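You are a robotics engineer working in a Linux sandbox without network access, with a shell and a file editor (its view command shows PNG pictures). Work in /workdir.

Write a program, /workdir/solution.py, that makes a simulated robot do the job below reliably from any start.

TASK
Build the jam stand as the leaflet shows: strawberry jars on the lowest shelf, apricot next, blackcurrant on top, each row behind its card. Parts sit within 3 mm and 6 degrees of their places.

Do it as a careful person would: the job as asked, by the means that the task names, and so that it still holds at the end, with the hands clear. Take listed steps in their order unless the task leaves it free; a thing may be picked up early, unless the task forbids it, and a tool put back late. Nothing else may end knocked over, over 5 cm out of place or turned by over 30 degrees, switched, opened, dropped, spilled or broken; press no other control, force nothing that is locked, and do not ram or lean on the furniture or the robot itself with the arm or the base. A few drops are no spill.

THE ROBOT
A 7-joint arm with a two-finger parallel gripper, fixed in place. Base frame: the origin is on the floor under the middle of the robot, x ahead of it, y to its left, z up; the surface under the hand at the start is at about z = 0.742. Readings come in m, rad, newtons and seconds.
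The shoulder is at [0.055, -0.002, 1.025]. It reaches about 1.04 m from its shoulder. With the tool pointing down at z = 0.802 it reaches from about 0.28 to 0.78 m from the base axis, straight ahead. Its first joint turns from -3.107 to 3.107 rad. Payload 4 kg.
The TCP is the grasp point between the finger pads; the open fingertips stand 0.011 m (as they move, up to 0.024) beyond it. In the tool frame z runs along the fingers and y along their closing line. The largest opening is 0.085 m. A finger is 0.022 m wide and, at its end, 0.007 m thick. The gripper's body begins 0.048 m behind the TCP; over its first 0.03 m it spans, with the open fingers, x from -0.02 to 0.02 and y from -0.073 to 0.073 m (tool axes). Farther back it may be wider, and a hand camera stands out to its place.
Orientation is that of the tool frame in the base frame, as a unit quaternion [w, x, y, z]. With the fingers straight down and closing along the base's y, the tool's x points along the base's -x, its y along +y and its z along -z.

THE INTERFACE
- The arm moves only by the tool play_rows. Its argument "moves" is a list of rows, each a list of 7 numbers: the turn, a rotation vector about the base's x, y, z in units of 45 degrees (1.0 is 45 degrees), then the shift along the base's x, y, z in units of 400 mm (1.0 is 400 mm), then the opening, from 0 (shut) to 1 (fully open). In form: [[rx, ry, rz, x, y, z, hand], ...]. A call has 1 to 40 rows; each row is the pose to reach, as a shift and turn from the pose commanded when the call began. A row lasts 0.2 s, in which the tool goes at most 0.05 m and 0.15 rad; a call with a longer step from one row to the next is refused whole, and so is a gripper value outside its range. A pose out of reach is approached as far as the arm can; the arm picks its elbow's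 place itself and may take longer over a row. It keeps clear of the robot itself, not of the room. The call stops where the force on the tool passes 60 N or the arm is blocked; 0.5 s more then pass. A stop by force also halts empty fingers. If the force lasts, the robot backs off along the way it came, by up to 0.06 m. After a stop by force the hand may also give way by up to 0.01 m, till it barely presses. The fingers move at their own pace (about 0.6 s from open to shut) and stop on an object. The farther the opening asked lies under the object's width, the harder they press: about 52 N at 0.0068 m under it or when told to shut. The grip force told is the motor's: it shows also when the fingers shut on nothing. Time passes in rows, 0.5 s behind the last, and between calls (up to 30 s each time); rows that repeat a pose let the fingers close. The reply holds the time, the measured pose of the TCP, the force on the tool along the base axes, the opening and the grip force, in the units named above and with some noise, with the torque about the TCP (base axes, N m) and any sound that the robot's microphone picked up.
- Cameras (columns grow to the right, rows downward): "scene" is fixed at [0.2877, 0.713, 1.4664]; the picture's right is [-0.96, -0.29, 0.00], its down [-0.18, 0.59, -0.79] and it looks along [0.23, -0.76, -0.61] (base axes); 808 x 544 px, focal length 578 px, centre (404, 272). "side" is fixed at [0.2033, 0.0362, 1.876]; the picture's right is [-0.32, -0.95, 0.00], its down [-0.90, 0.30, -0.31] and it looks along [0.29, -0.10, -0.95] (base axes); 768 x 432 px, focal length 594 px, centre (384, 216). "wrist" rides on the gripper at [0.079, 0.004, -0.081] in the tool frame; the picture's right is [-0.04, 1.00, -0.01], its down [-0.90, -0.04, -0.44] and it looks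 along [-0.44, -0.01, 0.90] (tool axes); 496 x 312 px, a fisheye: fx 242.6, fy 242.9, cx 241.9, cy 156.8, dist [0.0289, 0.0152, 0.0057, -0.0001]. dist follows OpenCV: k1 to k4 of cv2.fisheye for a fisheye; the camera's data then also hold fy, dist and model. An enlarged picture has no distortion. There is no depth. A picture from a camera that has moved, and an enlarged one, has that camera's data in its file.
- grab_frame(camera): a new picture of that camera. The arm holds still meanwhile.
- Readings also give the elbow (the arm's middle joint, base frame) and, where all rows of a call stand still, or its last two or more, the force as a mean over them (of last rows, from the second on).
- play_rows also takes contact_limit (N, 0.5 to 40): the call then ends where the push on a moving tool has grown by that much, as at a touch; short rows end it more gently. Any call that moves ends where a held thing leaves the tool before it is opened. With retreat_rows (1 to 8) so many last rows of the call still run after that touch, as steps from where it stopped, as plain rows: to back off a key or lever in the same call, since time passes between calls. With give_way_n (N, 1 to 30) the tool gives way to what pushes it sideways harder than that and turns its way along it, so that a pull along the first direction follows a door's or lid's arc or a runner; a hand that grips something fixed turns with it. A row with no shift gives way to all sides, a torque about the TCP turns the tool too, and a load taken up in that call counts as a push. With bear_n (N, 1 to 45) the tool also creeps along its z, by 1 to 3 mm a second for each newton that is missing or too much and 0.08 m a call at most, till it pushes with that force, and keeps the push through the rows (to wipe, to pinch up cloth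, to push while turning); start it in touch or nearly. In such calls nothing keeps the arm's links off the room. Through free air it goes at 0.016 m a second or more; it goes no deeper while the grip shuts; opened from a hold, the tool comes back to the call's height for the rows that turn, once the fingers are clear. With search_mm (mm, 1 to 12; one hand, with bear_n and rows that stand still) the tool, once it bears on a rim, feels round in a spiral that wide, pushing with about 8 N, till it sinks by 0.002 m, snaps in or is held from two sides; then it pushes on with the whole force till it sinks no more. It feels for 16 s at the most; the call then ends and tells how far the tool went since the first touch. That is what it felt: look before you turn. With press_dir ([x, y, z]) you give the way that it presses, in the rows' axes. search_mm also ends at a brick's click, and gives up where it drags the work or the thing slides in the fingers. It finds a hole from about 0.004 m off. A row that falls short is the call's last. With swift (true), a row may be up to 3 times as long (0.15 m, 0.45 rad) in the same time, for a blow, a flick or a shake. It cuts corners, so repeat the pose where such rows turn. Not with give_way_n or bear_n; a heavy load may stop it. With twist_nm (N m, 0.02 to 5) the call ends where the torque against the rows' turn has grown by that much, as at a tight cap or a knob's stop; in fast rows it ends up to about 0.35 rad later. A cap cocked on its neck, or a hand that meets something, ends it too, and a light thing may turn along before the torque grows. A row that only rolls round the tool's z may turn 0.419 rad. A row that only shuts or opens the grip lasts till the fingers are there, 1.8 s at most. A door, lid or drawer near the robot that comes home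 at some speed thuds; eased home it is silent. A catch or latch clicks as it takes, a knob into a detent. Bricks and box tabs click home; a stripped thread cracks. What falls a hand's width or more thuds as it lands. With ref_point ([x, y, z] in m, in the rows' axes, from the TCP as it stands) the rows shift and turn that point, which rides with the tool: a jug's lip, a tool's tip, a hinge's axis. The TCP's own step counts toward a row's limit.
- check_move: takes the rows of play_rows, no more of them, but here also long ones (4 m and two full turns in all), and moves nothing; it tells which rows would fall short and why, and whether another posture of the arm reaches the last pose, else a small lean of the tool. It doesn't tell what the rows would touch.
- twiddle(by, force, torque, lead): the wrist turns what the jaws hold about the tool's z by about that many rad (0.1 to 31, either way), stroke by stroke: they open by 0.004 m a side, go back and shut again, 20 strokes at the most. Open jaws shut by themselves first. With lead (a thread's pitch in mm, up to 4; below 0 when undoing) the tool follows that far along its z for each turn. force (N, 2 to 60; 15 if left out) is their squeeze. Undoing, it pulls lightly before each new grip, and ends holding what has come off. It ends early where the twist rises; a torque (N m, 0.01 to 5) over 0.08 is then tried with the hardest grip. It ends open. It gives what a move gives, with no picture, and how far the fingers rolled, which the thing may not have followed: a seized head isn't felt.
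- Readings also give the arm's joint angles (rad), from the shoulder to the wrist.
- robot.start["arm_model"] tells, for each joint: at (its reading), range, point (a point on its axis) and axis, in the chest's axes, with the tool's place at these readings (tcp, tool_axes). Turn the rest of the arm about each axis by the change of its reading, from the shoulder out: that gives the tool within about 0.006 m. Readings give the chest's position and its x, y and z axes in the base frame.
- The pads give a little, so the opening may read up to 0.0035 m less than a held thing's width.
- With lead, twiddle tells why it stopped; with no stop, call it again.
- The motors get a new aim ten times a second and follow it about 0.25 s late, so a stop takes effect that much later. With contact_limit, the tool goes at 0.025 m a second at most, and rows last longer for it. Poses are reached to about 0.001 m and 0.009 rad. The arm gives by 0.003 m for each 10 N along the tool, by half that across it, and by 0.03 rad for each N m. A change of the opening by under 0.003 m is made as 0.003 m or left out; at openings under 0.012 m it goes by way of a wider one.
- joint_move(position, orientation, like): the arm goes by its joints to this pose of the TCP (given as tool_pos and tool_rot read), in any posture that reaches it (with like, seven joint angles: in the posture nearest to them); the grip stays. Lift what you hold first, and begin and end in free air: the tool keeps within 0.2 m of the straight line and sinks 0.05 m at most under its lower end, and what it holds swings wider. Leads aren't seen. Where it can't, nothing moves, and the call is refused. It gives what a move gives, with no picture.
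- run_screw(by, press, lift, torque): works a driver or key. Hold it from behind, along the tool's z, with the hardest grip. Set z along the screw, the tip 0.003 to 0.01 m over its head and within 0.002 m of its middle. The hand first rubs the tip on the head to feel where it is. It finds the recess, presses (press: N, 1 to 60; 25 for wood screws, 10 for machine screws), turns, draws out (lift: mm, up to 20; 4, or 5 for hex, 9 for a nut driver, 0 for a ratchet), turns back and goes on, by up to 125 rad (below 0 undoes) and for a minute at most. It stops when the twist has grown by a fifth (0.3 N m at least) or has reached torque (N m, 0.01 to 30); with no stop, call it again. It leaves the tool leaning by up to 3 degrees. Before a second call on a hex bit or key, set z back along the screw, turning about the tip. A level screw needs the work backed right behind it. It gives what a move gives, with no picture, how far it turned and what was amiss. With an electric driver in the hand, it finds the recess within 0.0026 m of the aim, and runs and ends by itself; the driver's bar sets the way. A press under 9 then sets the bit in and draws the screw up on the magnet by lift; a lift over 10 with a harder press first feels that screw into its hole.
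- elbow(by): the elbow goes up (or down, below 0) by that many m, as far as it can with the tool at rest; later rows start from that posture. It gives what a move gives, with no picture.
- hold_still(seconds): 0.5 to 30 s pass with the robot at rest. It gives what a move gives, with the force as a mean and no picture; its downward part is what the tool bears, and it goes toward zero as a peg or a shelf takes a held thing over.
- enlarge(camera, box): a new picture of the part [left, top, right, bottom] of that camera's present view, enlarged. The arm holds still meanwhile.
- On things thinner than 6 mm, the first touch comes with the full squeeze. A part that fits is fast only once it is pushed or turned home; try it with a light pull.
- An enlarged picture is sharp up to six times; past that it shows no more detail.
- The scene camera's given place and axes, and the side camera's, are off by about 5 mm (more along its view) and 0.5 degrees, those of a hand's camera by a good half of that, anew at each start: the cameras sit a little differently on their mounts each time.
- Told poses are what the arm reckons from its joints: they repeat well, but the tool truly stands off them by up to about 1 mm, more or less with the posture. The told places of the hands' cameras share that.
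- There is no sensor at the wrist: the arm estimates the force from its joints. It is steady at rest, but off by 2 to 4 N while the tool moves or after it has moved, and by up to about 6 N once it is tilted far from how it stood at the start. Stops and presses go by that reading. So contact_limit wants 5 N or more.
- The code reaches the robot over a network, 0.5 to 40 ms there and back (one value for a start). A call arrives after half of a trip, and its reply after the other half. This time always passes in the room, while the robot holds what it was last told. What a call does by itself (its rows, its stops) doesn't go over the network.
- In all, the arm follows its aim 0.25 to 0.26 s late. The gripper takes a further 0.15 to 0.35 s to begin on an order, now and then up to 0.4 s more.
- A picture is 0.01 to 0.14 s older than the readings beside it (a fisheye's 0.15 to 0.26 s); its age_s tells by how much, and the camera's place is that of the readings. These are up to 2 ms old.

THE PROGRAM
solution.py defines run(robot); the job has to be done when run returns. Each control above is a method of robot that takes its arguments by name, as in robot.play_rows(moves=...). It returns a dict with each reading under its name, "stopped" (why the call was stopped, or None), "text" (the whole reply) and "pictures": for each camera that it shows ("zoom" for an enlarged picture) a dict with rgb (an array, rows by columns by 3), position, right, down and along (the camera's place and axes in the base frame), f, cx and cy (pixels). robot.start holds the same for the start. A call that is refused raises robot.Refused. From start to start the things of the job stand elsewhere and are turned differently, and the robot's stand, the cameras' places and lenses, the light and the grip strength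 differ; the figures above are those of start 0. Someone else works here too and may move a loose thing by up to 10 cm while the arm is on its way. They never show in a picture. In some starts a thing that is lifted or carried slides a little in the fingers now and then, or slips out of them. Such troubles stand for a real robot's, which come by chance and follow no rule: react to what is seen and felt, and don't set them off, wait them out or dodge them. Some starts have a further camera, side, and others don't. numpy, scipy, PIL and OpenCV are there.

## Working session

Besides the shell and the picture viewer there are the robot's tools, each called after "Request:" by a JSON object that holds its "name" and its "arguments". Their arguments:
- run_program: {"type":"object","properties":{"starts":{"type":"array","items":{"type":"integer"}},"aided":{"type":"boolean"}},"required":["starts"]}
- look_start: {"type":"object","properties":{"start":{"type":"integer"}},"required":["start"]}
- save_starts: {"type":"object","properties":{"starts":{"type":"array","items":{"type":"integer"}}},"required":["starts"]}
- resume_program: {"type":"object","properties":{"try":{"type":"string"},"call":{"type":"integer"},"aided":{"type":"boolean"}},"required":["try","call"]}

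Start 0 reads:
time: 0.0
tool_pos: [0.2497, -0.3978, 1.0149]
tool_rot: [0.0, 0.0, 1.0, 0.0]
contact_force: [0.0, 0.0, 0.0]
moment: [0.0, 0.0, 0.0]
grip_width: 0.0852
grasp_force: 0.0
joint angles: [-1.129, 0.344, 0.0, 1.539, 0.0, 1.258, -2.012]
elbow: [0.1159, -0.1298, 1.421]
chest position: [-0.0003, 0.0, 1.0248]
chest axes: [[1.0, 0.0002, 0.0], [-0.0002, 1.0, 0.0], [0.0, 0.0, 1.0]]
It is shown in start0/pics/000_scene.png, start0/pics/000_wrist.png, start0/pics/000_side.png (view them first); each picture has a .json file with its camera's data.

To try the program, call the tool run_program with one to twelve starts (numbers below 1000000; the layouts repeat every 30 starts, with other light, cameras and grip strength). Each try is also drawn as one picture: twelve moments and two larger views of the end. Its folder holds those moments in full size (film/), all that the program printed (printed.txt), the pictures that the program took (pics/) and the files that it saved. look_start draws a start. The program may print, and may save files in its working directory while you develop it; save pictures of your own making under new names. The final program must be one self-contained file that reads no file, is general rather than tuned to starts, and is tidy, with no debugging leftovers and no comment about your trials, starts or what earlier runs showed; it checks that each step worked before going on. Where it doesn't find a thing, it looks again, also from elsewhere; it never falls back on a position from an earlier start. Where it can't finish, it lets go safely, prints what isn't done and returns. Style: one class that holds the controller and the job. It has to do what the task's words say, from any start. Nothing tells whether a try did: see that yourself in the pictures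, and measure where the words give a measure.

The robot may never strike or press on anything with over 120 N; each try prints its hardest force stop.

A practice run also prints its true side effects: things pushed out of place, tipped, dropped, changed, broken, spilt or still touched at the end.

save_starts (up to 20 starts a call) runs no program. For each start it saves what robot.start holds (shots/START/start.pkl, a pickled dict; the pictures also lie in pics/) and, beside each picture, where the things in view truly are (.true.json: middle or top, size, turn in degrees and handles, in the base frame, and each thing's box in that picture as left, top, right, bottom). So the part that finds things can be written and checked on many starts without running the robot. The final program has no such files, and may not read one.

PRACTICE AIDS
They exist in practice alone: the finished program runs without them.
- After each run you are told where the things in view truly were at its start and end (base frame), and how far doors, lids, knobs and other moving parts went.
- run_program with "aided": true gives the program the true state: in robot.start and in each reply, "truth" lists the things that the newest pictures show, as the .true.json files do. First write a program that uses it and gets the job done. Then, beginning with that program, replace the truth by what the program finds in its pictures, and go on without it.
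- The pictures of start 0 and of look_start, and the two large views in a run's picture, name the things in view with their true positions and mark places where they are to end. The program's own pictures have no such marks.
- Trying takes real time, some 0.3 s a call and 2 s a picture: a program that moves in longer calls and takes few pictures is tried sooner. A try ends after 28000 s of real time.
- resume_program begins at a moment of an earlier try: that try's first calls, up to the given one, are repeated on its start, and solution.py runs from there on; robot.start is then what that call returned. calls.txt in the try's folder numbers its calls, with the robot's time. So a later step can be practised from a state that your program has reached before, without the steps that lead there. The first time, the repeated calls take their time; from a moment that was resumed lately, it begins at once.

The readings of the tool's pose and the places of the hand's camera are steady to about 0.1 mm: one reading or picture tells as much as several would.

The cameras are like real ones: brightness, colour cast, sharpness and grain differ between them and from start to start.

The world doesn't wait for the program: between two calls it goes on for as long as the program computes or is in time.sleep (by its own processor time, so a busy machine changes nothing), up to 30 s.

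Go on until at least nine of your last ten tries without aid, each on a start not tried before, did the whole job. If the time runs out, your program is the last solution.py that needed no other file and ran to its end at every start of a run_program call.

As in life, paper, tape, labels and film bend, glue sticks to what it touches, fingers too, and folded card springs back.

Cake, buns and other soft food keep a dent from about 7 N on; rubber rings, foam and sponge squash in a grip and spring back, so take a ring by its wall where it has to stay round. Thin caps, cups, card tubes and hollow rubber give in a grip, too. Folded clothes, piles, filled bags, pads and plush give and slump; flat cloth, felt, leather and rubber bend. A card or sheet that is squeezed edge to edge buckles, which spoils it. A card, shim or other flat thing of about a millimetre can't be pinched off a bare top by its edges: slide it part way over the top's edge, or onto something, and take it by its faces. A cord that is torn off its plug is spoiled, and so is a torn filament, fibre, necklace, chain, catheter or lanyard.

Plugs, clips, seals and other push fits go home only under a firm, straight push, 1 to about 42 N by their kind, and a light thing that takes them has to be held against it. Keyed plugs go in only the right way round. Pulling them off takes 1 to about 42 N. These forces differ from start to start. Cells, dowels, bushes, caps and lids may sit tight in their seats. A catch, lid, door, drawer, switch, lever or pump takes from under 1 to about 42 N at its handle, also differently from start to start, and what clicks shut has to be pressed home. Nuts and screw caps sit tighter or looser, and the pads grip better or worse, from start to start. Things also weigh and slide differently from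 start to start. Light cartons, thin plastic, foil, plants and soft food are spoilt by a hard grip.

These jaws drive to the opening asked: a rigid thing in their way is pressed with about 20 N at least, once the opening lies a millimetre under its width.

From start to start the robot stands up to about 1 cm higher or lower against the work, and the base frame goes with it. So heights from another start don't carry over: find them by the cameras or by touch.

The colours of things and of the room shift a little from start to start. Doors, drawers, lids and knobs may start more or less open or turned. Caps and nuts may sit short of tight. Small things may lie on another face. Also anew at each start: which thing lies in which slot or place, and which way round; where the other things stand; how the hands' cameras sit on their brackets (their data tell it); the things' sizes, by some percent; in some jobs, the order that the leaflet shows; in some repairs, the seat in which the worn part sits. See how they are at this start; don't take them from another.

```bash
cd /workdir && ls -laR . | head -50 && cat start0/pics/*.json
```

```text
.:
total 16
drwxr-xr-x  4 agent agent 4096 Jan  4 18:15 .
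drwxr-xr-x 22 root  root  4096 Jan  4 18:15 ..
drwxr-xr-x  2 agent agent 4096 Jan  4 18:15 pics
drwxr-xr-x  3 agent agent 4096 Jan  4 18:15 start0

./pics:
total 8
drwxr-xr-x 2 agent agent 4096 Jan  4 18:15 .
drwxr-xr-x 4 agent agent 4096 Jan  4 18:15 ..

./start0:
total 12
drwxr-xr-x 3 agent agent 4096 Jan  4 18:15 .
drwxr-xr-x 4 agent agent 4096 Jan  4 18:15 ..
drwxr-xr-x 2 agent agent 4096 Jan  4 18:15 pics

./start0/pics:
total 1388
drwxr-xr-x 2 agent agent   4096 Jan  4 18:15 .
drwxr-xr-x 3 agent agent   4096 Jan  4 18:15 ..
-rw-r--r-- 1 agent agent    197 Jan  1  1970 000_scene.json
-rw-r--r-- 1 agent agent 673056 Jan  1  1970 000_scene.png
-rw-r--r-- 1 agent agent    197 Jan  1  1970 000_side.json
-rw-r--r-- 1 agent agent 483418 Jan  1  1970 000_side.png
-rw-r--r-- 1 agent agent    276 Jan  1  1970 000_wrist.json
-rw-r--r-- 1 agent agent 234277 Jan  1  1970 000_wrist.png
{"position": [0.2877, 0.713, 1.4664], "right": [-0.9575, -0.2884, 0.0], "down": [-0.1766, 0.5864, -0.7905], "along": [0.228, -0.7569, -0.6124], "f": 578.5, "cx": 404.0, "cy": 272.0, "age_s": 0.025}{"position": [0.2033, 0.0362, 1.876], "right": [-0.3164, -0.9486, 0.0], "down": [-0.9019, 0.3009, -0.3098], "along": [0.2939, -0.098, -0.9508], "f": 593.5, "cx": 384.0, "cy": 216.0, "age_s": 0.046}{"position": [0.1702, -0.3932, 1.0964], "right": [0.0377, 0.9993, 0.0122], "down": [0.8982, -0.0392, 0.4379], "along": [0.4381, -0.0056, -0.8989], "f": 242.6, "cx": 241.9, "cy": 156.8, "fy": 242.9, "dist": [0.0289, 0.0152, 0.0057, -0.0001], "model": "fisheye", "age_s": 0.156}
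```

View /workdir/start0/pics/000_scene.png

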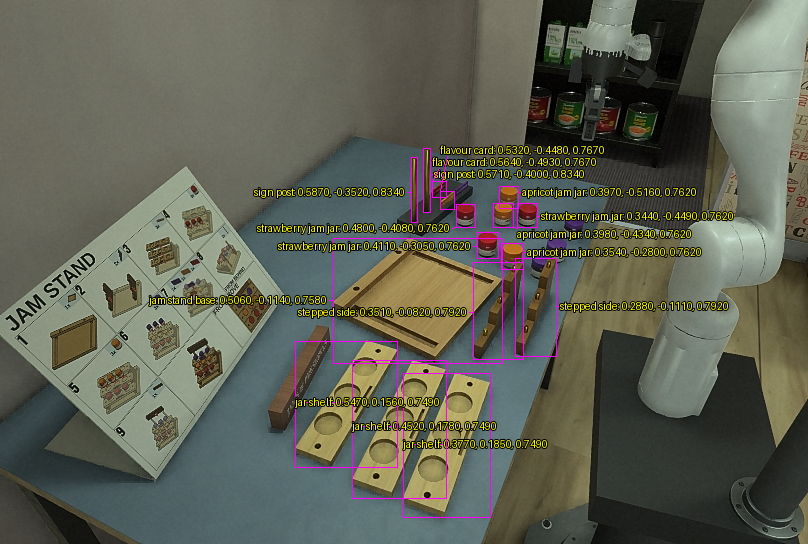

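View /workdir/start0/pics/000_wrist.png

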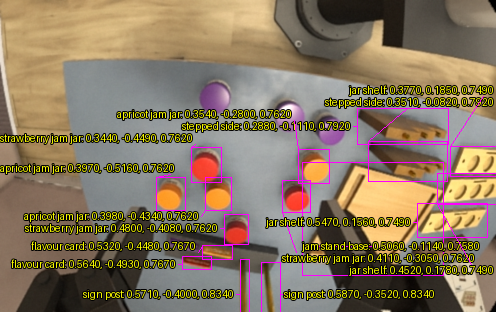

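View /workdir/start0/pics/000_side.png

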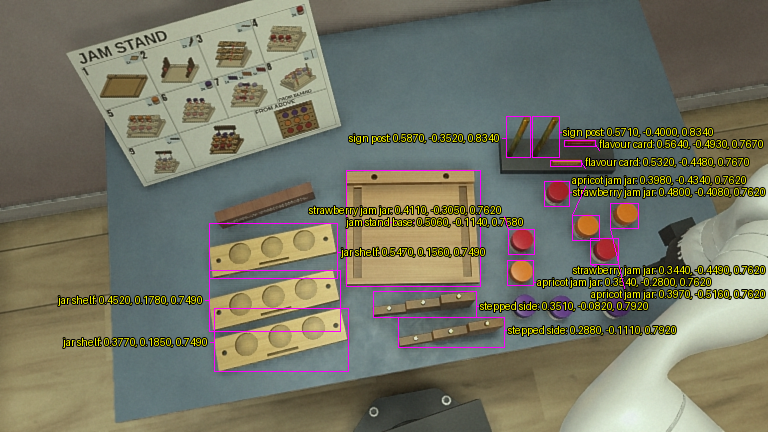

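Request:
{"name": "save_starts", "arguments": {"starts": [0,1,2,3,4,5,6,7,8,9,10,11,12,13,14,15,16,17,18,19]}}

```text
shots/0: start.pkl, pics/000_scene.true.json, pics/000_wrist.true.json, pics/000_side.true.json
shots/1: start.pkl, pics/000_scene.true.json, pics/000_wrist.true.json, pics/000_side.true.json
shots/2: start.pkl, pics/000_scene.true.json, pics/000_wrist.true.json, pics/000_side.true.json
shots/3: start.pkl, pics/000_scene.true.json, pics/000_wrist.true.json, pics/000_side.true.json
shots/4: start.pkl, pics/000_scene.true.json, pics/000_wrist.true.json, pics/000_side.true.json
shots/5: start.pkl, pics/000_scene.true.json, pics/000_wrist.true.json, pics/000_side.true.json
shots/6: start.pkl, pics/000_scene.true.json, pics/000_wrist.true.json, pics/000_side.true.json
shots/7: start.pkl, pics/000_scene.true.json, pics/000_wrist.true.json, pics/000_side.true.json
shots/8: start.pkl, pics/000_scene.true.json, pics/000_wrist.true.json, pics/000_side.true.json
shots/9: start.pkl, pics/000_scene.true.json, pics/000_wrist.true.json, pics/000_side.true.json
shots/10: start.pkl, pics/000_scene.true.json, pics/000_wrist.true.json, pics/000_side.true.json
shots/11: start.pkl, pics/000_scene.true.json, pics/000_wrist.true.json, pics/000_side.true.json
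shots/12: start.pkl, pics/000_scene.true.json, pics/000_wrist.true.json, pics/000_side.true.json
shots/13: start.pkl, pics/000_scene.true.json, pics/000_wrist.true.json, pics/000_side.true.json
shots/14: start.pkl, pics/000_scene.true.json, pics/000_wrist.true.json, pics/000_side.true.json
shots/15: start.pkl, pics/000_scene.true.json, pics/000_wrist.true.json, pics/000_side.true.json
shots/16: start.pkl, pics/000_scene.true.json, pics/000_wrist.true.json, pics/000_side.true.json
shots/17: start.pkl, pics/000_scene.true.json, pics/000_wrist.true.json, pics/000_side.true.json
shots/18: start.pkl, pics/000_scene.true.json, pics/000_wrist.true.json, pics/000_side.true.json
shots/19: start.pkl, pics/000_scene.true.json, pics/000_wrist.true.json, pics/000_side.true.json
```

```bash
cd /workdir && ls -la . shots shots/0 shots/0/pics; nproc; free -g; python3 -c "import cv2, scipy, numpy, sys; print(cv2.__version__, scipy.__version__, numpy.__version__, sys.version)"; pip list 2>/dev/null
```

```text
.:
total 20
drwxr-xr-x  5 agent agent 4096 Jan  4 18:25 .
drwxr-xr-x 22 root  root  4096 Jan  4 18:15 ..
drwxr-xr-x  2 agent agent 4096 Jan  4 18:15 pics
drwxr-xr-x 22 agent agent 4096 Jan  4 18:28 shots
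drwxr-xr-x  3 agent agent 4096 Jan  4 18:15 start0

shots:
total 88
drwxr-xr-x 22 agent agent 4096 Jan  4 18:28 .
drwxr-xr-x  5 agent agent 4096 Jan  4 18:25 ..
drwxr-xr-x  3 agent agent 4096 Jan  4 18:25 0
drwxr-xr-x  3 agent agent 4096 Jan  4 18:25 1
drwxr-xr-x  3 agent agent 4096 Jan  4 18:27 10
drwxr-xr-x  3 agent agent 4096 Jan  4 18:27 11
drwxr-xr-x  3 agent agent 4096 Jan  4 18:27 12
drwxr-xr-x  3 agent agent 4096 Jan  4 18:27 13
drwxr-xr-x  3 agent agent 4096 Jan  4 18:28 14
drwxr-xr-x  3 agent agent 4096 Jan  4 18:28 15
drwxr-xr-x  3 agent agent 4096 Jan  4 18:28 16
drwxr-xr-x  3 agent agent 4096 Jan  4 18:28 17
drwxr-xr-x  3 agent agent 4096 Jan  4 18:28 18
drwxr-xr-x  3 agent agent 4096 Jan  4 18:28 19
drwxr-xr-x  3 agent agent 4096 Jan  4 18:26 2
drwxr-xr-x  3 agent agent 4096 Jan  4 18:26 3
drwxr-xr-x  3 agent agent 4096 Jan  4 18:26 4
drwxr-xr-x  3 agent agent 4096 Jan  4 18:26 5
drwxr-xr-x  3 agent agent 4096 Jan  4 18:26 6
drwxr-xr-x  3 agent agent 4096 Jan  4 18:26 7
drwxr-xr-x  3 agent agent 4096 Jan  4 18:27 8
drwxr-xr-x  3 agent agent 4096 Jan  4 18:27 9

shots/0:
total 2732
drwxr-xr-x  3 agent agent    4096 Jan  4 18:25 .
drwxr-xr-x 22 agent agent    4096 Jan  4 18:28 ..
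drwxr-xr-x  2 agent agent    4096 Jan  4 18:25 pics
-rw-r--r--  1 agent agent 2781415 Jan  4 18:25 start.pkl

shots/0/pics:
total 1372
drwxr-xr-x 2 agent agent   4096 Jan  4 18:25 .
drwxr-xr-x 3 agent agent   4096 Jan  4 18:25 ..
-rw-r--r-- 1 agent agent    197 Jan  1  1970 000_scene.json
-rw-r--r-- 1 agent agent 678470 Jan  1  1970 000_scene.png
-rw-r--r-- 1 agent agent   2829 Jan  1  1970 000_scene.true.json
-rw-r--r-- 1 agent agent    197 Jan  1  1970 000_side.json
-rw-r--r-- 1 agent agent 475071 Jan  1  1970 000_side.png
-rw-r--r-- 1 agent agent   2829 Jan  1  1970 000_side.true.json
-rw-r--r-- 1 agent agent    276 Jan  1  1970 000_wrist.json
-rw-r--r-- 1 agent agent 213176 Jan  1  1970 000_wrist.png
-rw-r--r-- 1 agent agent   2829 Jan  1  1970 000_wrist.true.json
2
               total        used        free      shared  buff/cache   available
Mem:               3           0           3           0           0           3
Swap:              0           0           0
4.12.0 1.16.1 2.3.5 3.13.15 (main, Aug  5 2026, 12:25:43) [GCC 15.3.0]
```

```bash
cd /workdir && cat shots/0/pics/000_scene.true.json; echo; python3 -c "
import pickle
d=pickle.load(open('shots/0/start.pkl','rb'))
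for k,v in d.items():
    if k=='pictures':
        for c,p in v.items(): print(c,{a:(b if a!='rgb' else b.shape) for a,b in p.items()})
    else: print(k,repr(v))
"
```

```text
{"time_s": 0.0, "things": [{"name": "jam stand base", "centre": [0.506, -0.114, 0.758], "size": [0.254, 0.224, 0.033], "yaw": -107.0, "tilt": 0, "foot_top_z": [0.742, 0.775], "box": [333, 238, 502, 363]}, {"name": "stepped side", "centre": [0.288, -0.111, 0.792], "size": [0.015, 0.183, 0.1], "yaw": 171.0, "tilt": 0, "foot_top_z": [0.742, 0.842], "box": [515, 258, 556, 356]}, {"name": "sign post", "centre": [0.587, -0.352, 0.834], "size": [0.012, 0.012, 0.173], "yaw": -29.0, "tilt": 0, "foot_top_z": [0.747, 0.92], "box": [411, 157, 417, 222]}, {"name": "stepped side", "centre": [0.351, -0.082, 0.792], "size": [0.015, 0.183, 0.1], "yaw": 168.0, "tilt": 0, "foot_top_z": [0.742, 0.842], "box": [473, 262, 523, 359]}, {"name": "sign post", "centre": [0.571, -0.4, 0.834], "size": [0.012, 0.012, 0.173], "yaw": -97.0, "tilt": 0, "foot_top_z": [0.747, 0.92], "box": [423, 148, 430, 212]}, {"name": "jar shelf", "centre": [0.377, 0.185, 0.749], "size": [0.24, 0.059, 0.014], "yaw": -94.0, "tilt": 0, "foot_top_z": [0.742, 0.756], "box": [403, 373, 490, 517]}, {"name": "flavour card", "centre": [0.564, -0.493, 0.767], "size": [0.057, 0.004, 0.028], "yaw": -108.0, "tilt": 0, "foot_top_z": [0.753, 0.782], "box": [432, 181, 446, 197]}, {"name": "strawberry jam jar", "centre": [0.344, -0.449, 0.762], "size": [0.041, 0.041, 0.041], "yaw": -80.0, "tilt": 0, "foot_top_z": [0.742, 0.783], "box": [517, 203, 537, 227]}, {"name": "strawberry jam jar", "centre": [0.48, -0.408, 0.762], "size": [0.041, 0.041, 0.041], "yaw": -101.0, "tilt": 0, "foot_top_z": [0.742, 0.783], "box": [456, 204, 475, 227]}, {"name": "strawberry jam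 jar", "centre": [0.411, -0.305, 0.762], "size": [0.041, 0.041, 0.041], "yaw": 79.0, "tilt": 0, "foot_top_z": [0.742, 0.783], "box": [477, 232, 498, 258]}, {"name": "jar shelf", "centre": [0.452, 0.178, 0.749], "size": [0.24, 0.059, 0.014], "yaw": -94.0, "tilt": 0, "foot_top_z": [0.742, 0.756], "box": [352, 360, 446, 498]}, {"name": "flavour card", "centre": [0.532, -0.448, 0.767], "size": [0.057, 0.004, 0.028], "yaw": -108.0, "tilt": 0, "foot_top_z": [0.753, 0.782], "box": [440, 191, 454, 209]}, {"name": "apricot jam jar", "centre": [0.354, -0.28, 0.762], "size": [0.041, 0.041, 0.041], "yaw": -76.0, "tilt": 0, "foot_top_z": [0.742, 0.783], "box": [501, 243, 523, 269]}, {"name": "apricot jam jar", "centre": [0.398, -0.434, 0.762], "size": [0.041, 0.041, 0.041], "yaw": -108.0, "tilt": 0, "foot_top_z": [0.742, 0.783], "box": [493, 203, 513, 227]}, {"name": "apricot jam jar", "centre": [0.397, -0.516, 0.762], "size": [0.041, 0.041, 0.041], "yaw": -83.0, "tilt": 0, "foot_top_z": [0.742, 0.783], "box": [499, 186, 518, 208]}, {"name": "jar shelf", "centre": [0.547, 0.156, 0.749], "size": [0.24, 0.059, 0.014], "yaw": -96.0, "tilt": 0, "foot_top_z": [0.742, 0.756], "box": [295, 341, 397, 467]}]}
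stopped None
text 'time: 0.0\ntool_pos: [0.2497, -0.3978, 1.0149]\ntool_rot: [0.0, 0.0, 1.0, 0.0]\ncontact_force: [0.0, 0.0, 0.0]\nmoment: [0.0, 0.0, 0.0]\ngrip_width: 0.0852\ngrasp_force: 0.0\njoint angles: [-1.129, 0.344, 0.0, 1.539, 0.0, 1.258, -2.012]\nelbow: [0.1159, -0.1298, 1.421]\nchest position: [-0.0003, 0.0, 1.0248]\nchest axes: [[1.0, 0.0002, 0.0], [-0.0002, 1.0, 0.0], [0.0, 0.0, 1.0]]'
time 0.0
tool_pos [0.2497, -0.3978, 1.0149]
tool_rot [0.0, 0.0, 1.0, 0.0]
contact_force [0.0, 0.0, 0.0]
moment [0.0, 0.0, 0.0]
grip_width 0.0852
grasp_force 0.0
joint angles [-1.129, 0.344, 0.0, 1.539, 0.0, 1.258, -2.012]
elbow [0.1159, -0.1298, 1.421]
chest position [-0.0003, 0.0, 1.0248]
chest axes [[1.0, 0.0002, 0.0], [-0.0002, 1.0, 0.0], [0.0, 0.0, 1.0]]
scene {'position': array([0.2877, 0.713 , 1.4664]), 'right': array([-0.9575, -0.2884,  0.    ]), 'down': array([-0.1766,  0.5864, -0.7905]), 'along': array([ 0.228 , -0.7569, -0.6124]), 'f': 578.5, 'cx': 404.0, 'cy': 272.0, 'age_s': 0.025, 'rgb': (544, 808, 3)}
wrist {'position': array([ 0.1702, -0.3932,  1.0964]), 'right': array([0.0377, 0.9993, 0.0122]), 'down': array([ 0.8982, -0.0392,  0.4379]), 'along': array([ 0.4381, -0.0056, -0.8989]), 'f': 242.6, 'cx': 241.9, 'cy': 156.8, 'fy': 242.9, 'dist': array([ 0.0289,  0.0152,  0.0057, -0.0001]), 'model': 'fisheye', 'age_s': 0.156, 'rgb': (312, 496, 3)}
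side {'position': array([0.2033, 0.0362, 1.876 ]), 'right': array([-0.3164, -0.9486,  0.    ]), 'down': array([-0.9019,  0.3009, -0.3098]), 'along': array([ 0.2939, -0.098 , -0.9508]), 'f': 593.5, 'cx': 384.0, 'cy': 216.0, 'age_s': 0.046, 'rgb': (432, 768, 3)}
arm_model {'at': [-1.1294, 0.34331, 0.0, 1.53955, 0.0, 1.25891, -2.01184], 'range': [[-3.05433, 3.05433], [-2.19911, 2.19911], [-3.05433, 3.05433], [0.03491, 2.53073], [-3.05433, 3.05433], [-2.04204, 2.04204], [-3.05433, 3.05433]], 'point': [[0.06, 0.0, -0.1284], [0.0551, -0.0023, 0.0], [0.0796, -0.069, 0.1981], [0.1156, -0.1303, 0.3962], [0.2062, -0.307, 0.3322], [0.2494, -0.398, 0.2997], [0.2496, -0.3979, 0.1322]], 'axis': [[0.0, 0.0, 1.0], [0.9041, 0.4273, 0.0], [-0.1438, 0.3043, -0.9417], [0.9041, 0.4273, 0.0], [-0.4066, 0.8605, 0.307], [0.9041, 0.4272, 0.0001], [0.0, -0.0002, 1.0]], 'slides': [False, False, False, False, False, False, False], 'tcp': [0.2495, -0.3979, -0.0098], 'tool_axes': [[-1.0, -0.0003, 0.0], [-0.0003, 1.0, 0.0002], [0.0, 0.0002, -1.0]]}
```

Request:
{"name": "save_starts", "arguments": {"starts": [20,21,22,23,24,25,26,27,28,29]}}

```text
shots/20: start.pkl, pics/000_scene.true.json, pics/000_wrist.true.json, pics/000_side.true.json
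shots/21: start.pkl, pics/000_scene.true.json, pics/000_wrist.true.json, pics/000_side.true.json
shots/22: start.pkl, pics/000_scene.true.json, pics/000_wrist.true.json, pics/000_side.true.json
shots/23: start.pkl, pics/000_scene.true.json, pics/000_wrist.true.json, pics/000_side.true.json
shots/24: start.pkl, pics/000_scene.true.json, pics/000_wrist.true.json, pics/000_side.true.json
shots/25: start.pkl, pics/000_scene.true.json, pics/000_wrist.true.json, pics/000_side.true.json
shots/26: start.pkl, pics/000_scene.true.json, pics/000_wrist.true.json, pics/000_side.true.json
shots/27: start.pkl, pics/000_scene.true.json, pics/000_wrist.true.json, pics/000_side.true.json
shots/28: start.pkl, pics/000_scene.true.json, pics/000_wrist.true.json, pics/000_side.true.json
shots/29: start.pkl, pics/000_scene.true.json, pics/000_wrist.true.json, pics/000_side.true.json
```

```bash
cd /workdir && mkdir -p dev && cat > solution.py <<'EOF'
import numpy as np
def run(robot):
    r = robot.enlarge(camera="side", box=[60,0,350,190])
    r = robot.enlarge(camera="side", box=[70,20,215,115])
    r = robot.enlarge(camera="side", box=[195,0,340,90])
    r = robot.enlarge(camera="side", box=[100,85,245,185])
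    r = robot.enlarge(camera="side", box=[200,55,345,160])
    r = robot.enlarge(camera="side", box=[330,160,520,360])
    r = robot.enlarge(camera="side", box=[190,170,370,380])
    r = robot.enlarge(camera="side", box=[490,100,650,250])
    r = robot.enlarge(camera="scene", box=[380,140,520,240])
    r = robot.enlarge(camera="scene", box=[450,240,590,370])
    r = robot.enlarge(camera="scene", box=[320,230,510,370])
    r = robot.enlarge(camera="scene", box=[255,315,410,475])
    print({k:(v if k!='rgb' else v.shape) for k,v in r['pictures']['zoom'].items()})
    print(r['text'])
    print([m for m in dir(robot) if not m.startswith('_')])
EOF
python3 - <<'EOF'
import pickle,cv2,numpy as np
for g in range(0,30,10):
    ims=[]
    for s in range(g,g+10):
        d=pickle.load(open(f'/workdir/shots/{s}/start.pkl','rb'))
        print(s,d['tool_pos'],d['tool_rot'],{c:(p['rgb'].shape,p['position'].tolist(),p['f']) for c,p in d['pictures'].items()})
EOF
```

```text
0 [0.2497, -0.3978, 1.0149] [0.0, 0.0, 1.0, 0.0] {'scene': ((544, 808, 3), [0.2877, 0.713, 1.4664], 578.5), 'wrist': ((312, 496, 3), [0.1702, -0.3932, 1.0964], 242.6), 'side': ((432, 768, 3), [0.2033, 0.0362, 1.876], 593.5)}
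1 [0.3344, -0.3153, 1.0876] [0.0, -0.001, 1.0, 0.0] {'scene': ((544, 808, 3), [-0.23, -0.8877, 1.6032], 747.3), 'wrist': ((312, 496, 3), [0.256, -0.3193, 1.1701], 233.0), 'side': ((432, 768, 3), [0.1857, 0.0845, 1.9095], 593.5)}
2 [0.3479, -0.2956, 1.0247] [0.0, -0.001, 1.0, 0.0] {'scene': ((544, 808, 3), [-0.1927, -0.5089, 1.6898], 675.5), 'wrist': ((312, 496, 3), [0.2689, -0.2941, 1.1047], 238.6), 'side': ((432, 768, 3), [0.1513, 0.2755, 1.8991], 522.1)}
3 [0.4534, -0.0749, 1.0787] [-0.001, 0.0, 1.0, 0.0] {'scene': ((544, 808, 3), [-0.1362, 0.6654, 1.5261], 543.4), 'wrist': ((312, 496, 3), [0.3739, -0.0699, 1.163], 261.7), 'side': ((432, 768, 3), [0.0868, 0.2004, 1.8507], 519.6)}
4 [0.3249, 0.3254, 0.9954] [0.0, 0.0, 1.0, 0.0] {'scene': ((544, 808, 3), [0.7606, -0.4677, 1.8949], 693.2), 'wrist': ((312, 496, 3), [0.2476, 0.3257, 1.0794], 261.9), 'side': ((432, 768, 3), [0.1273, 0.2758, 1.9054], 578.0)}
5 [0.343, 0.3057, 0.995] [0.0, -0.001, 1.0, 0.0] {'scene': ((544, 808, 3), [0.8331, -0.1794, 1.4917], 553.6), 'wrist': ((312, 496, 3), [0.2668, 0.3041, 1.0764], 265.7), 'side': ((432, 768, 3), [0.1889, -0.0296, 2.1572], 593.5)}
6 [0.2892, 0.3575, 1.0807] [0.001, 0.0, 1.0, 0.0] {'scene': ((544, 808, 3), [-0.3656, 0.4777, 1.7397], 622.8), 'wrist': ((312, 496, 3), [0.2128, 0.3543, 1.1645], 265.7), 'side': ((432, 768, 3), [0.1285, 0.105, 1.8851], 460.3)}
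7 [0.3092, -0.3551, 0.9956] [0.0, 0.0, 1.0, 0.0] {'scene': ((544, 808, 3), [-0.0268, 0.6714, 1.5612], 615.7), 'wrist': ((312, 496, 3), [0.2251, -0.3547, 1.0825], 255.6), 'side': ((432, 768, 3), [0.1372, 0.4247, 2.1857], 593.5)}
8 [0.3375, -0.3121, 1.0591] [0.0, 0.0, 1.0, 0.0] {'scene': ((544, 808, 3), [0.1054, 0.6089, 1.5624], 646.5), 'wrist': ((312, 496, 3), [0.253, -0.3131, 1.1451], 266.8), 'side': ((432, 768, 3), [0.5274, 0.2614, 1.8351], 373.4)}
9 [0.2963, 0.3405, 1.0876] [0.0, 0.0, 1.0, 0.0] {'scene': ((544, 808, 3), [0.6967, -0.5153, 1.856], 747.3), 'wrist': ((312, 496, 3), [0.2129, 0.3438, 1.1691], 246.0), 'side': ((432, 768, 3), [0.2227, 0.1158, 1.8984], 410.4)}
10 [0.4667, -0.2789, 1.017] [0.0, -0.001, 1.0, 0.0] {'scene': ((544, 808, 3), [-0.12, 0.6536, 1.4661], 599.4), 'wrist': ((312, 496, 3), [0.3845, -0.2778, 1.0991], 234.0), 'side': ((432, 768, 3), [0.3084, 0.3817, 1.8541], 431.7)}
11 [0.4203, -0.0349, 1.0965] [0.0, 0.0, 1.0, 0.0] {'scene': ((544, 808, 3), [0.2915, -0.7263, 1.6378], 545.5), 'wrist': ((312, 496, 3), [0.3437, -0.0384, 1.1785], 252.2), 'side': ((432, 768, 3), [0.4892, -0.0249, 1.892], 312.6)}
12 [0.4591, 0.0257, 1.086] [0.0, 0.001, 1.0, 0.001] {'scene': ((544, 808, 3), [-0.4915, 0.5132, 1.9362], 747.3), 'wrist': ((312, 496, 3), [0.3803, 0.0302, 1.17], 232.8), 'side': ((432, 768, 3), [0.0764, 0.1834, 1.8171], 593.5)}
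13 [0.4943, -0.0364, 1.0085] [0.001, -0.001, 1.0, 0.0] {'scene': ((544, 808, 3), [0.0117, 0.7837, 1.4269], 602.7), 'wrist': ((312, 496, 3), [0.4142, -0.0325, 1.0932], 260.5), 'side': ((432, 768, 3), [0.0834, 0.1319, 2.2334], 593.5)}
14 [0.4919, 0.2299, 0.9925] [-0.001, 0.0, 1.0, 0.0] {'scene': ((544, 808, 3), [-0.2188, 0.5672, 1.7087], 532.1), 'wrist': ((312, 496, 3), [0.4122, 0.2248, 1.0792], 253.1), 'side': ((432, 768, 3), [0.452, 0.4951, 1.8933], 459.8)}
15 [0.3901, -0.1737, 1.1065] [0.001, 0.0, 1.0, 0.0] {'scene': ((544, 808, 3), [-0.1358, 0.69, 1.666], 569.7), 'wrist': ((312, 496, 3), [0.3153, -0.1761, 1.1886], 257.0), 'side': ((432, 768, 3), [0.1954, 0.1805, 1.9071], 593.5)}
16 [0.2532, 0.3838, 1.0962] [0.0, 0.0, 1.0, 0.0] {'scene': ((544, 808, 3), [0.4044, -0.2621, 1.626], 631.2), 'wrist': ((312, 496, 3), [0.1765, 0.3903, 1.1809], 260.1), 'side': ((432, 768, 3), [0.0629, 0.1788, 2.2204], 593.5)}
17 [0.4517, 0.0869, 1.0351] [0.0, 0.0, 1.0, 0.0] {'scene': ((544, 808, 3), [0.5712, -0.7718, 1.4712], 609.7), 'wrist': ((312, 496, 3), [0.3717, 0.0888, 1.1172], 248.7), 'side': ((432, 768, 3), [0.356, -0.0599, 1.8581], 459.8)}
18 [0.4537, -0.116, 1.0309] [0.001, 0.001, 1.0, 0.0] {'scene': ((544, 808, 3), [0.228, 0.5921, 1.6592], 539.4), 'wrist': ((312, 496, 3), [0.3779, -0.1125, 1.112], 255.0), 'side': ((432, 768, 3), [0.0754, -0.1109, 2.2063], 593.5)}
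19 [0.298, 0.35, 1.0146] [0.0, 0.0, 1.0, 0.0] {'scene': ((544, 808, 3), [0.7842, -0.2893, 1.5085], 576.7), 'wrist': ((312, 496, 3), [0.2128, 0.3552, 1.0993], 273.4), 'side': ((432, 768, 3), [0.4168, -0.1111, 2.1748], 507.5)}
20 [0.5406, 0.0556, 1.0015] [0.0, 0.0, 1.0, 0.0] {'scene': ((544, 808, 3), [-0.4076, 0.5299, 1.5719], 603.2), 'wrist': ((312, 496, 3), [0.4604, 0.0531, 1.0851], 231.4), 'side': ((432, 768, 3), [0.1062, 0.12, 1.8799], 593.5)}
21 [0.2564, 0.382, 1.0697] [0.0, -0.001, 1.0, 0.0] {'scene': ((544, 808, 3), [-0.5841, 0.4175, 1.4399], 667.2), 'wrist': ((312, 496, 3), [0.1789, 0.3815, 1.1513], 233.9), 'side': ((432, 768, 3), [0.0944, 0.1428, 2.2196], 593.5)}
22 [0.3999, -0.2269, 1.1037] [0.0, 0.001, 1.0, 0.0] {'scene': ((544, 808, 3), [0.144, 0.8798, 1.5267], 637.2), 'wrist': ((312, 496, 3), [0.3208, -0.2288, 1.1839], 244.9), 'side': ((432, 768, 3), [0.1404, 0.3536, 1.8988], 520.6)}
23 [0.4584, 0.0374, 1.0464] [0.0, 0.0, 1.0, 0.0] {'scene': ((544, 808, 3), [-0.3735, 0.3707, 1.625], 579.6), 'wrist': ((312, 496, 3), [0.3756, 0.0426, 1.1278], 245.9), 'side': ((432, 768, 3), [0.1674, 0.1372, 1.875], 593.5)}
24 [0.2817, -0.3636, 1.0252] [0.0, 0.0, 1.0, -0.001] {'scene': ((544, 808, 3), [0.5141, -0.79, 1.5011], 631.5), 'wrist': ((312, 496, 3), [0.1964, -0.3661, 1.1103], 262.9), 'side': ((432, 768, 3), [0.3068, -0.0168, 1.9184], 593.5)}
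25 [0.4362, 0.1452, 1.0455] [-0.001, 0.001, 1.0, 0.0] {'scene': ((544, 808, 3), [-0.2977, 0.7077, 1.4229], 549.4), 'wrist': ((312, 496, 3), [0.36, 0.1429, 1.1275], 241.5), 'side': ((432, 768, 3), [0.4954, -0.0871, 1.81], 391.5)}
26 [0.3202, 0.33, 1.0181] [0.0, 0.0, 1.0, 0.0] {'scene': ((544, 808, 3), [0.327, -0.8527, 1.597], 747.3), 'wrist': ((312, 496, 3), [0.2414, 0.3343, 1.1005], 233.8), 'side': ((432, 768, 3), [0.1622, 0.1919, 1.9417], 505.0)}
27 [0.1961, 0.4163, 1.0441] [0.0, 0.001, 1.0, -0.001] {'scene': ((544, 808, 3), [0.4214, -0.5155, 1.5993], 636.8), 'wrist': ((312, 496, 3), [0.1191, 0.4169, 1.1308], 246.9), 'side': ((432, 768, 3), [0.1721, -0.2346, 2.1964], 593.5)}
28 [0.5398, -0.0653, 0.994] [0.0, 0.0, 1.0, 0.0] {'scene': ((544, 808, 3), [0.2516, 0.5935, 1.7243], 596.4), 'wrist': ((312, 496, 3), [0.4549, -0.0703, 1.079], 264.1), 'side': ((432, 768, 3), [0.465, -0.1709, 2.2316], 593.5)}
29 [0.4665, 0.2834, 1.0268] [0.0, 0.0, 1.0, 0.0] {'scene': ((544, 808, 3), [-0.4638, 0.3017, 1.4291], 624.9), 'wrist': ((312, 496, 3), [0.3877, 0.2866, 1.1088], 248.6), 'side': ((432, 768, 3), [0.3321, -0.047, 2.1584], 554.7)}
```

Request:
{"name": "run_program", "arguments": {"starts": [0], "aided": true}}

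```text
start 0: the program ran to its end; ended at 0 s after 12 calls; force stops 0; side effects: none; picture: runs/003_start0/film.png
truly, at the start (base frame, m): jam stand base middle [0.506, -0.114, 0.758], turned -107.0 degrees; stepped side middle [0.288, -0.111, 0.792], turned 171.0 degrees; sign post middle [0.587, -0.352, 0.834], turned -29.0 degrees; stepped side middle [0.351, -0.082, 0.792], turned 168.0 degrees; sign post middle [0.571, -0.4, 0.834], turned -97.0 degrees; jar shelf middle [0.377, 0.185, 0.749], turned -94.0 degrees; flavour card middle [0.564, -0.493, 0.767], turned -108.0 degrees; strawberry jam jar middle [0.344, -0.449, 0.762], turned -80.0 degrees; strawberry jam jar middle [0.48, -0.408, 0.762], turned -101.0 degrees; strawberry jam jar middle [0.411, -0.305, 0.762], turned 79.0 degrees; jar shelf middle [0.452, 0.178, 0.749], turned -94.0 degrees; flavour card middle [0.532, -0.448, 0.767], turned -108.0 degrees; apricot jam jar middle [0.354, -0.28, 0.762], turned -76.0 degrees; apricot jam jar middle [0.398, -0.434, 0.762], turned -108.0 degrees; apricot jam jar middle [0.397, -0.516, 0.762], turned -83.0 degrees; jar shelf middle [0.547, 0.156, 0.749], turned -96.0 degrees
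truly, at the end (base frame, m): jam stand base middle [0.506, -0.114, 0.758], turned -107.0 degrees; stepped side middle [0.288, -0.111, 0.792], turned 171.0 degrees; sign post middle [0.587, -0.352, 0.834], turned -29.0 degrees; stepped side middle [0.351, -0.082, 0.792], turned 168.0 degrees; sign post middle [0.571, -0.4, 0.834], turned -97.0 degrees; jar shelf middle [0.377, 0.185, 0.749], turned -94.0 degrees; flavour card middle [0.564, -0.493, 0.767], turned -108.0 degrees; strawberry jam jar middle [0.344, -0.449, 0.762], turned -80.0 degrees; strawberry jam jar middle [0.48, -0.408, 0.762], turned -101.0 degrees; strawberry jam jar middle [0.411, -0.305, 0.762], turned 79.0 degrees; jar shelf middle [0.452, 0.178, 0.749], turned -94.0 degrees; flavour card middle [0.532, -0.448, 0.767], turned -108.0 degrees; apricot jam jar middle [0.354, -0.28, 0.762], turned -76.0 degrees; apricot jam jar middle [0.398, -0.434, 0.762], turned -108.0 degrees; apricot jam jar middle [0.397, -0.516, 0.762], turned -83.0 degrees; jar shelf middle [0.547, 0.156, 0.749], turned -96.0 degrees
{'position': array([0.2877, 0.713 , 1.4664]), 'right': array([-0.9575, -0.2884,  0.    ]), 'down': array([-0.1766,  0.5864, -0.7905]), 'along': array([ 0.228 , -0.7569, -0.6124]), 'f': 1966.8, 'cx': 647.1, 'cy': -146.2, 'age_s': 0.026, 'rgb': (544, 808, 3)}
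3.40 times; it has an f, cx and cy of its own
['Refused', 'start']
```

```bash
cd /workdir && ls -R runs/003_start0 | head -80; cat runs/003_start0/calls.txt
```

```text
runs/003_start0:
calls.txt
film
film.png
pics
printed.txt
solution.py

runs/003_start0/film:
00_0s.png
01_0s.png
02_0s.png
03_0s.png
04_0s.png
05_0s.png
06_0s.png
07_0s.png
08_0s.png
09_0s.png
10_0s.png
11_0s.png

runs/003_start0/pics:
000_scene.json
000_scene.png
000_side.json
000_side.png
000_wrist.json
000_wrist.png
001_zoom.json
001_zoom.png
002_zoom.json
002_zoom.png
003_zoom.json
003_zoom.png
004_zoom.json
004_zoom.png
005_zoom.json
005_zoom.png
006_zoom.json
006_zoom.png
007_zoom.json
007_zoom.png
008_zoom.json
008_zoom.png
009_zoom.json
009_zoom.png
010_zoom.json
010_zoom.png
011_zoom.json
011_zoom.png
012_zoom.json
012_zoom.png
1 0.1 s enlarge
2 0.1 s enlarge
3 0.1 s enlarge
4 0.2 s enlarge
5 0.2 s enlarge
6 0.2 s enlarge
7 0.3 s enlarge
8 0.3 s enlarge
9 0.3 s enlarge
10 0.4 s enlarge
11 0.4 s enlarge
12 0.5 s enlarge
```

View /workdir/runs/003_start0/film.png

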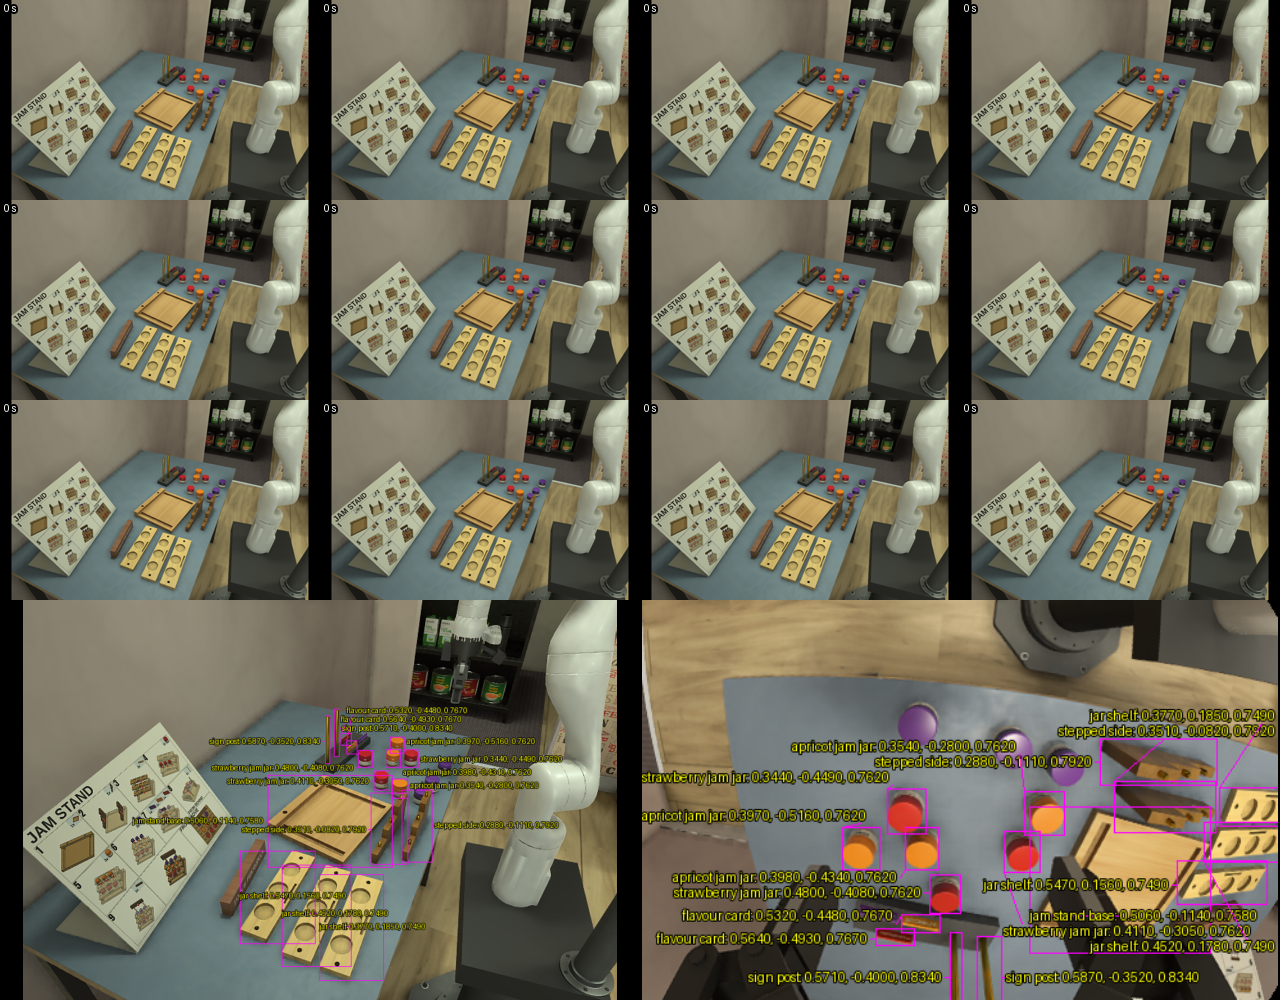

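View /workdir/runs/003_start0/pics/001_zoom.png

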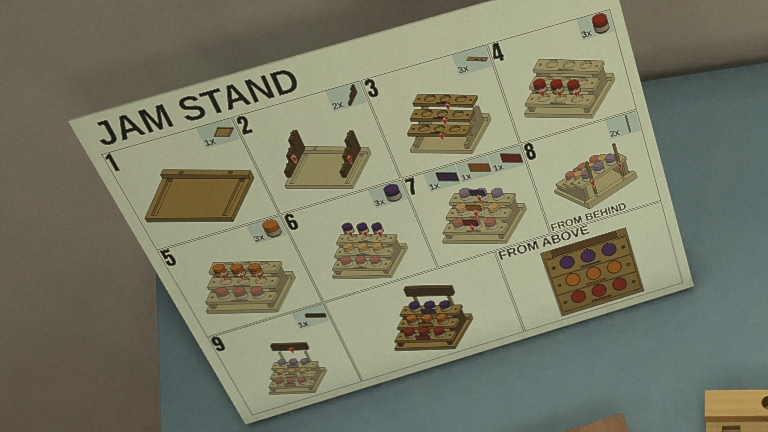

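```bash
cd /workdir && cat > dev/mont.py <<'EOF'
import sys,cv2,numpy as np
def mont(files,out,cols=2,scale=1.0,labels=None):
    ims=[cv2.imread(f) if isinstance(f,str) else f for f in files]
    ims=[cv2.resize(i,None,fx=scale,fy=scale,interpolation=cv2.INTER_AREA if scale<1 else cv2.INTER_CUBIC) for i in ims]
    h=max(i.shape[0] for i in ims);w=max(i.shape[1] for i in ims)
    rows=(len(ims)+cols-1)//cols
    M=np.zeros((rows*h,cols*w,3),np.uint8)
    for k,i in enumerate(ims):
        r,c=divmod(k,cols)
        M[r*h:r*h+i.shape[0],c*w:c*w+i.shape[1]]=i
        lab=labels[k] if labels else (files[k].replace('pics/','').replace('.png','')[-22:] if isinstance(files[k],str) else str(k))
        cv2.putText(M,str(lab),(c*w+3,r*h+13),cv2.FONT_HERSHEY_SIMPLEX,0.45,(0,255,0),1,cv2.LINE_AA)
    cv2.imwrite(out,M)
if __name__=='__main__':
    mont(sys.argv[4:],sys.argv[1],int(sys.argv[2]),float(sys.argv[3]))
EOF
P=runs/003_start0/pics
python3 dev/mont.py dev/a.png 2 1 $P/00[2-5]_zoom.png; python3 dev/mont.py dev/b.png 2 1 $P/00[6-8]_zoom.png;  python3 dev/mont.py dev/c.png 2 1 $P/009_zoom.png $P/01[0-2]_zoom.png
```

```text
(no output)
```

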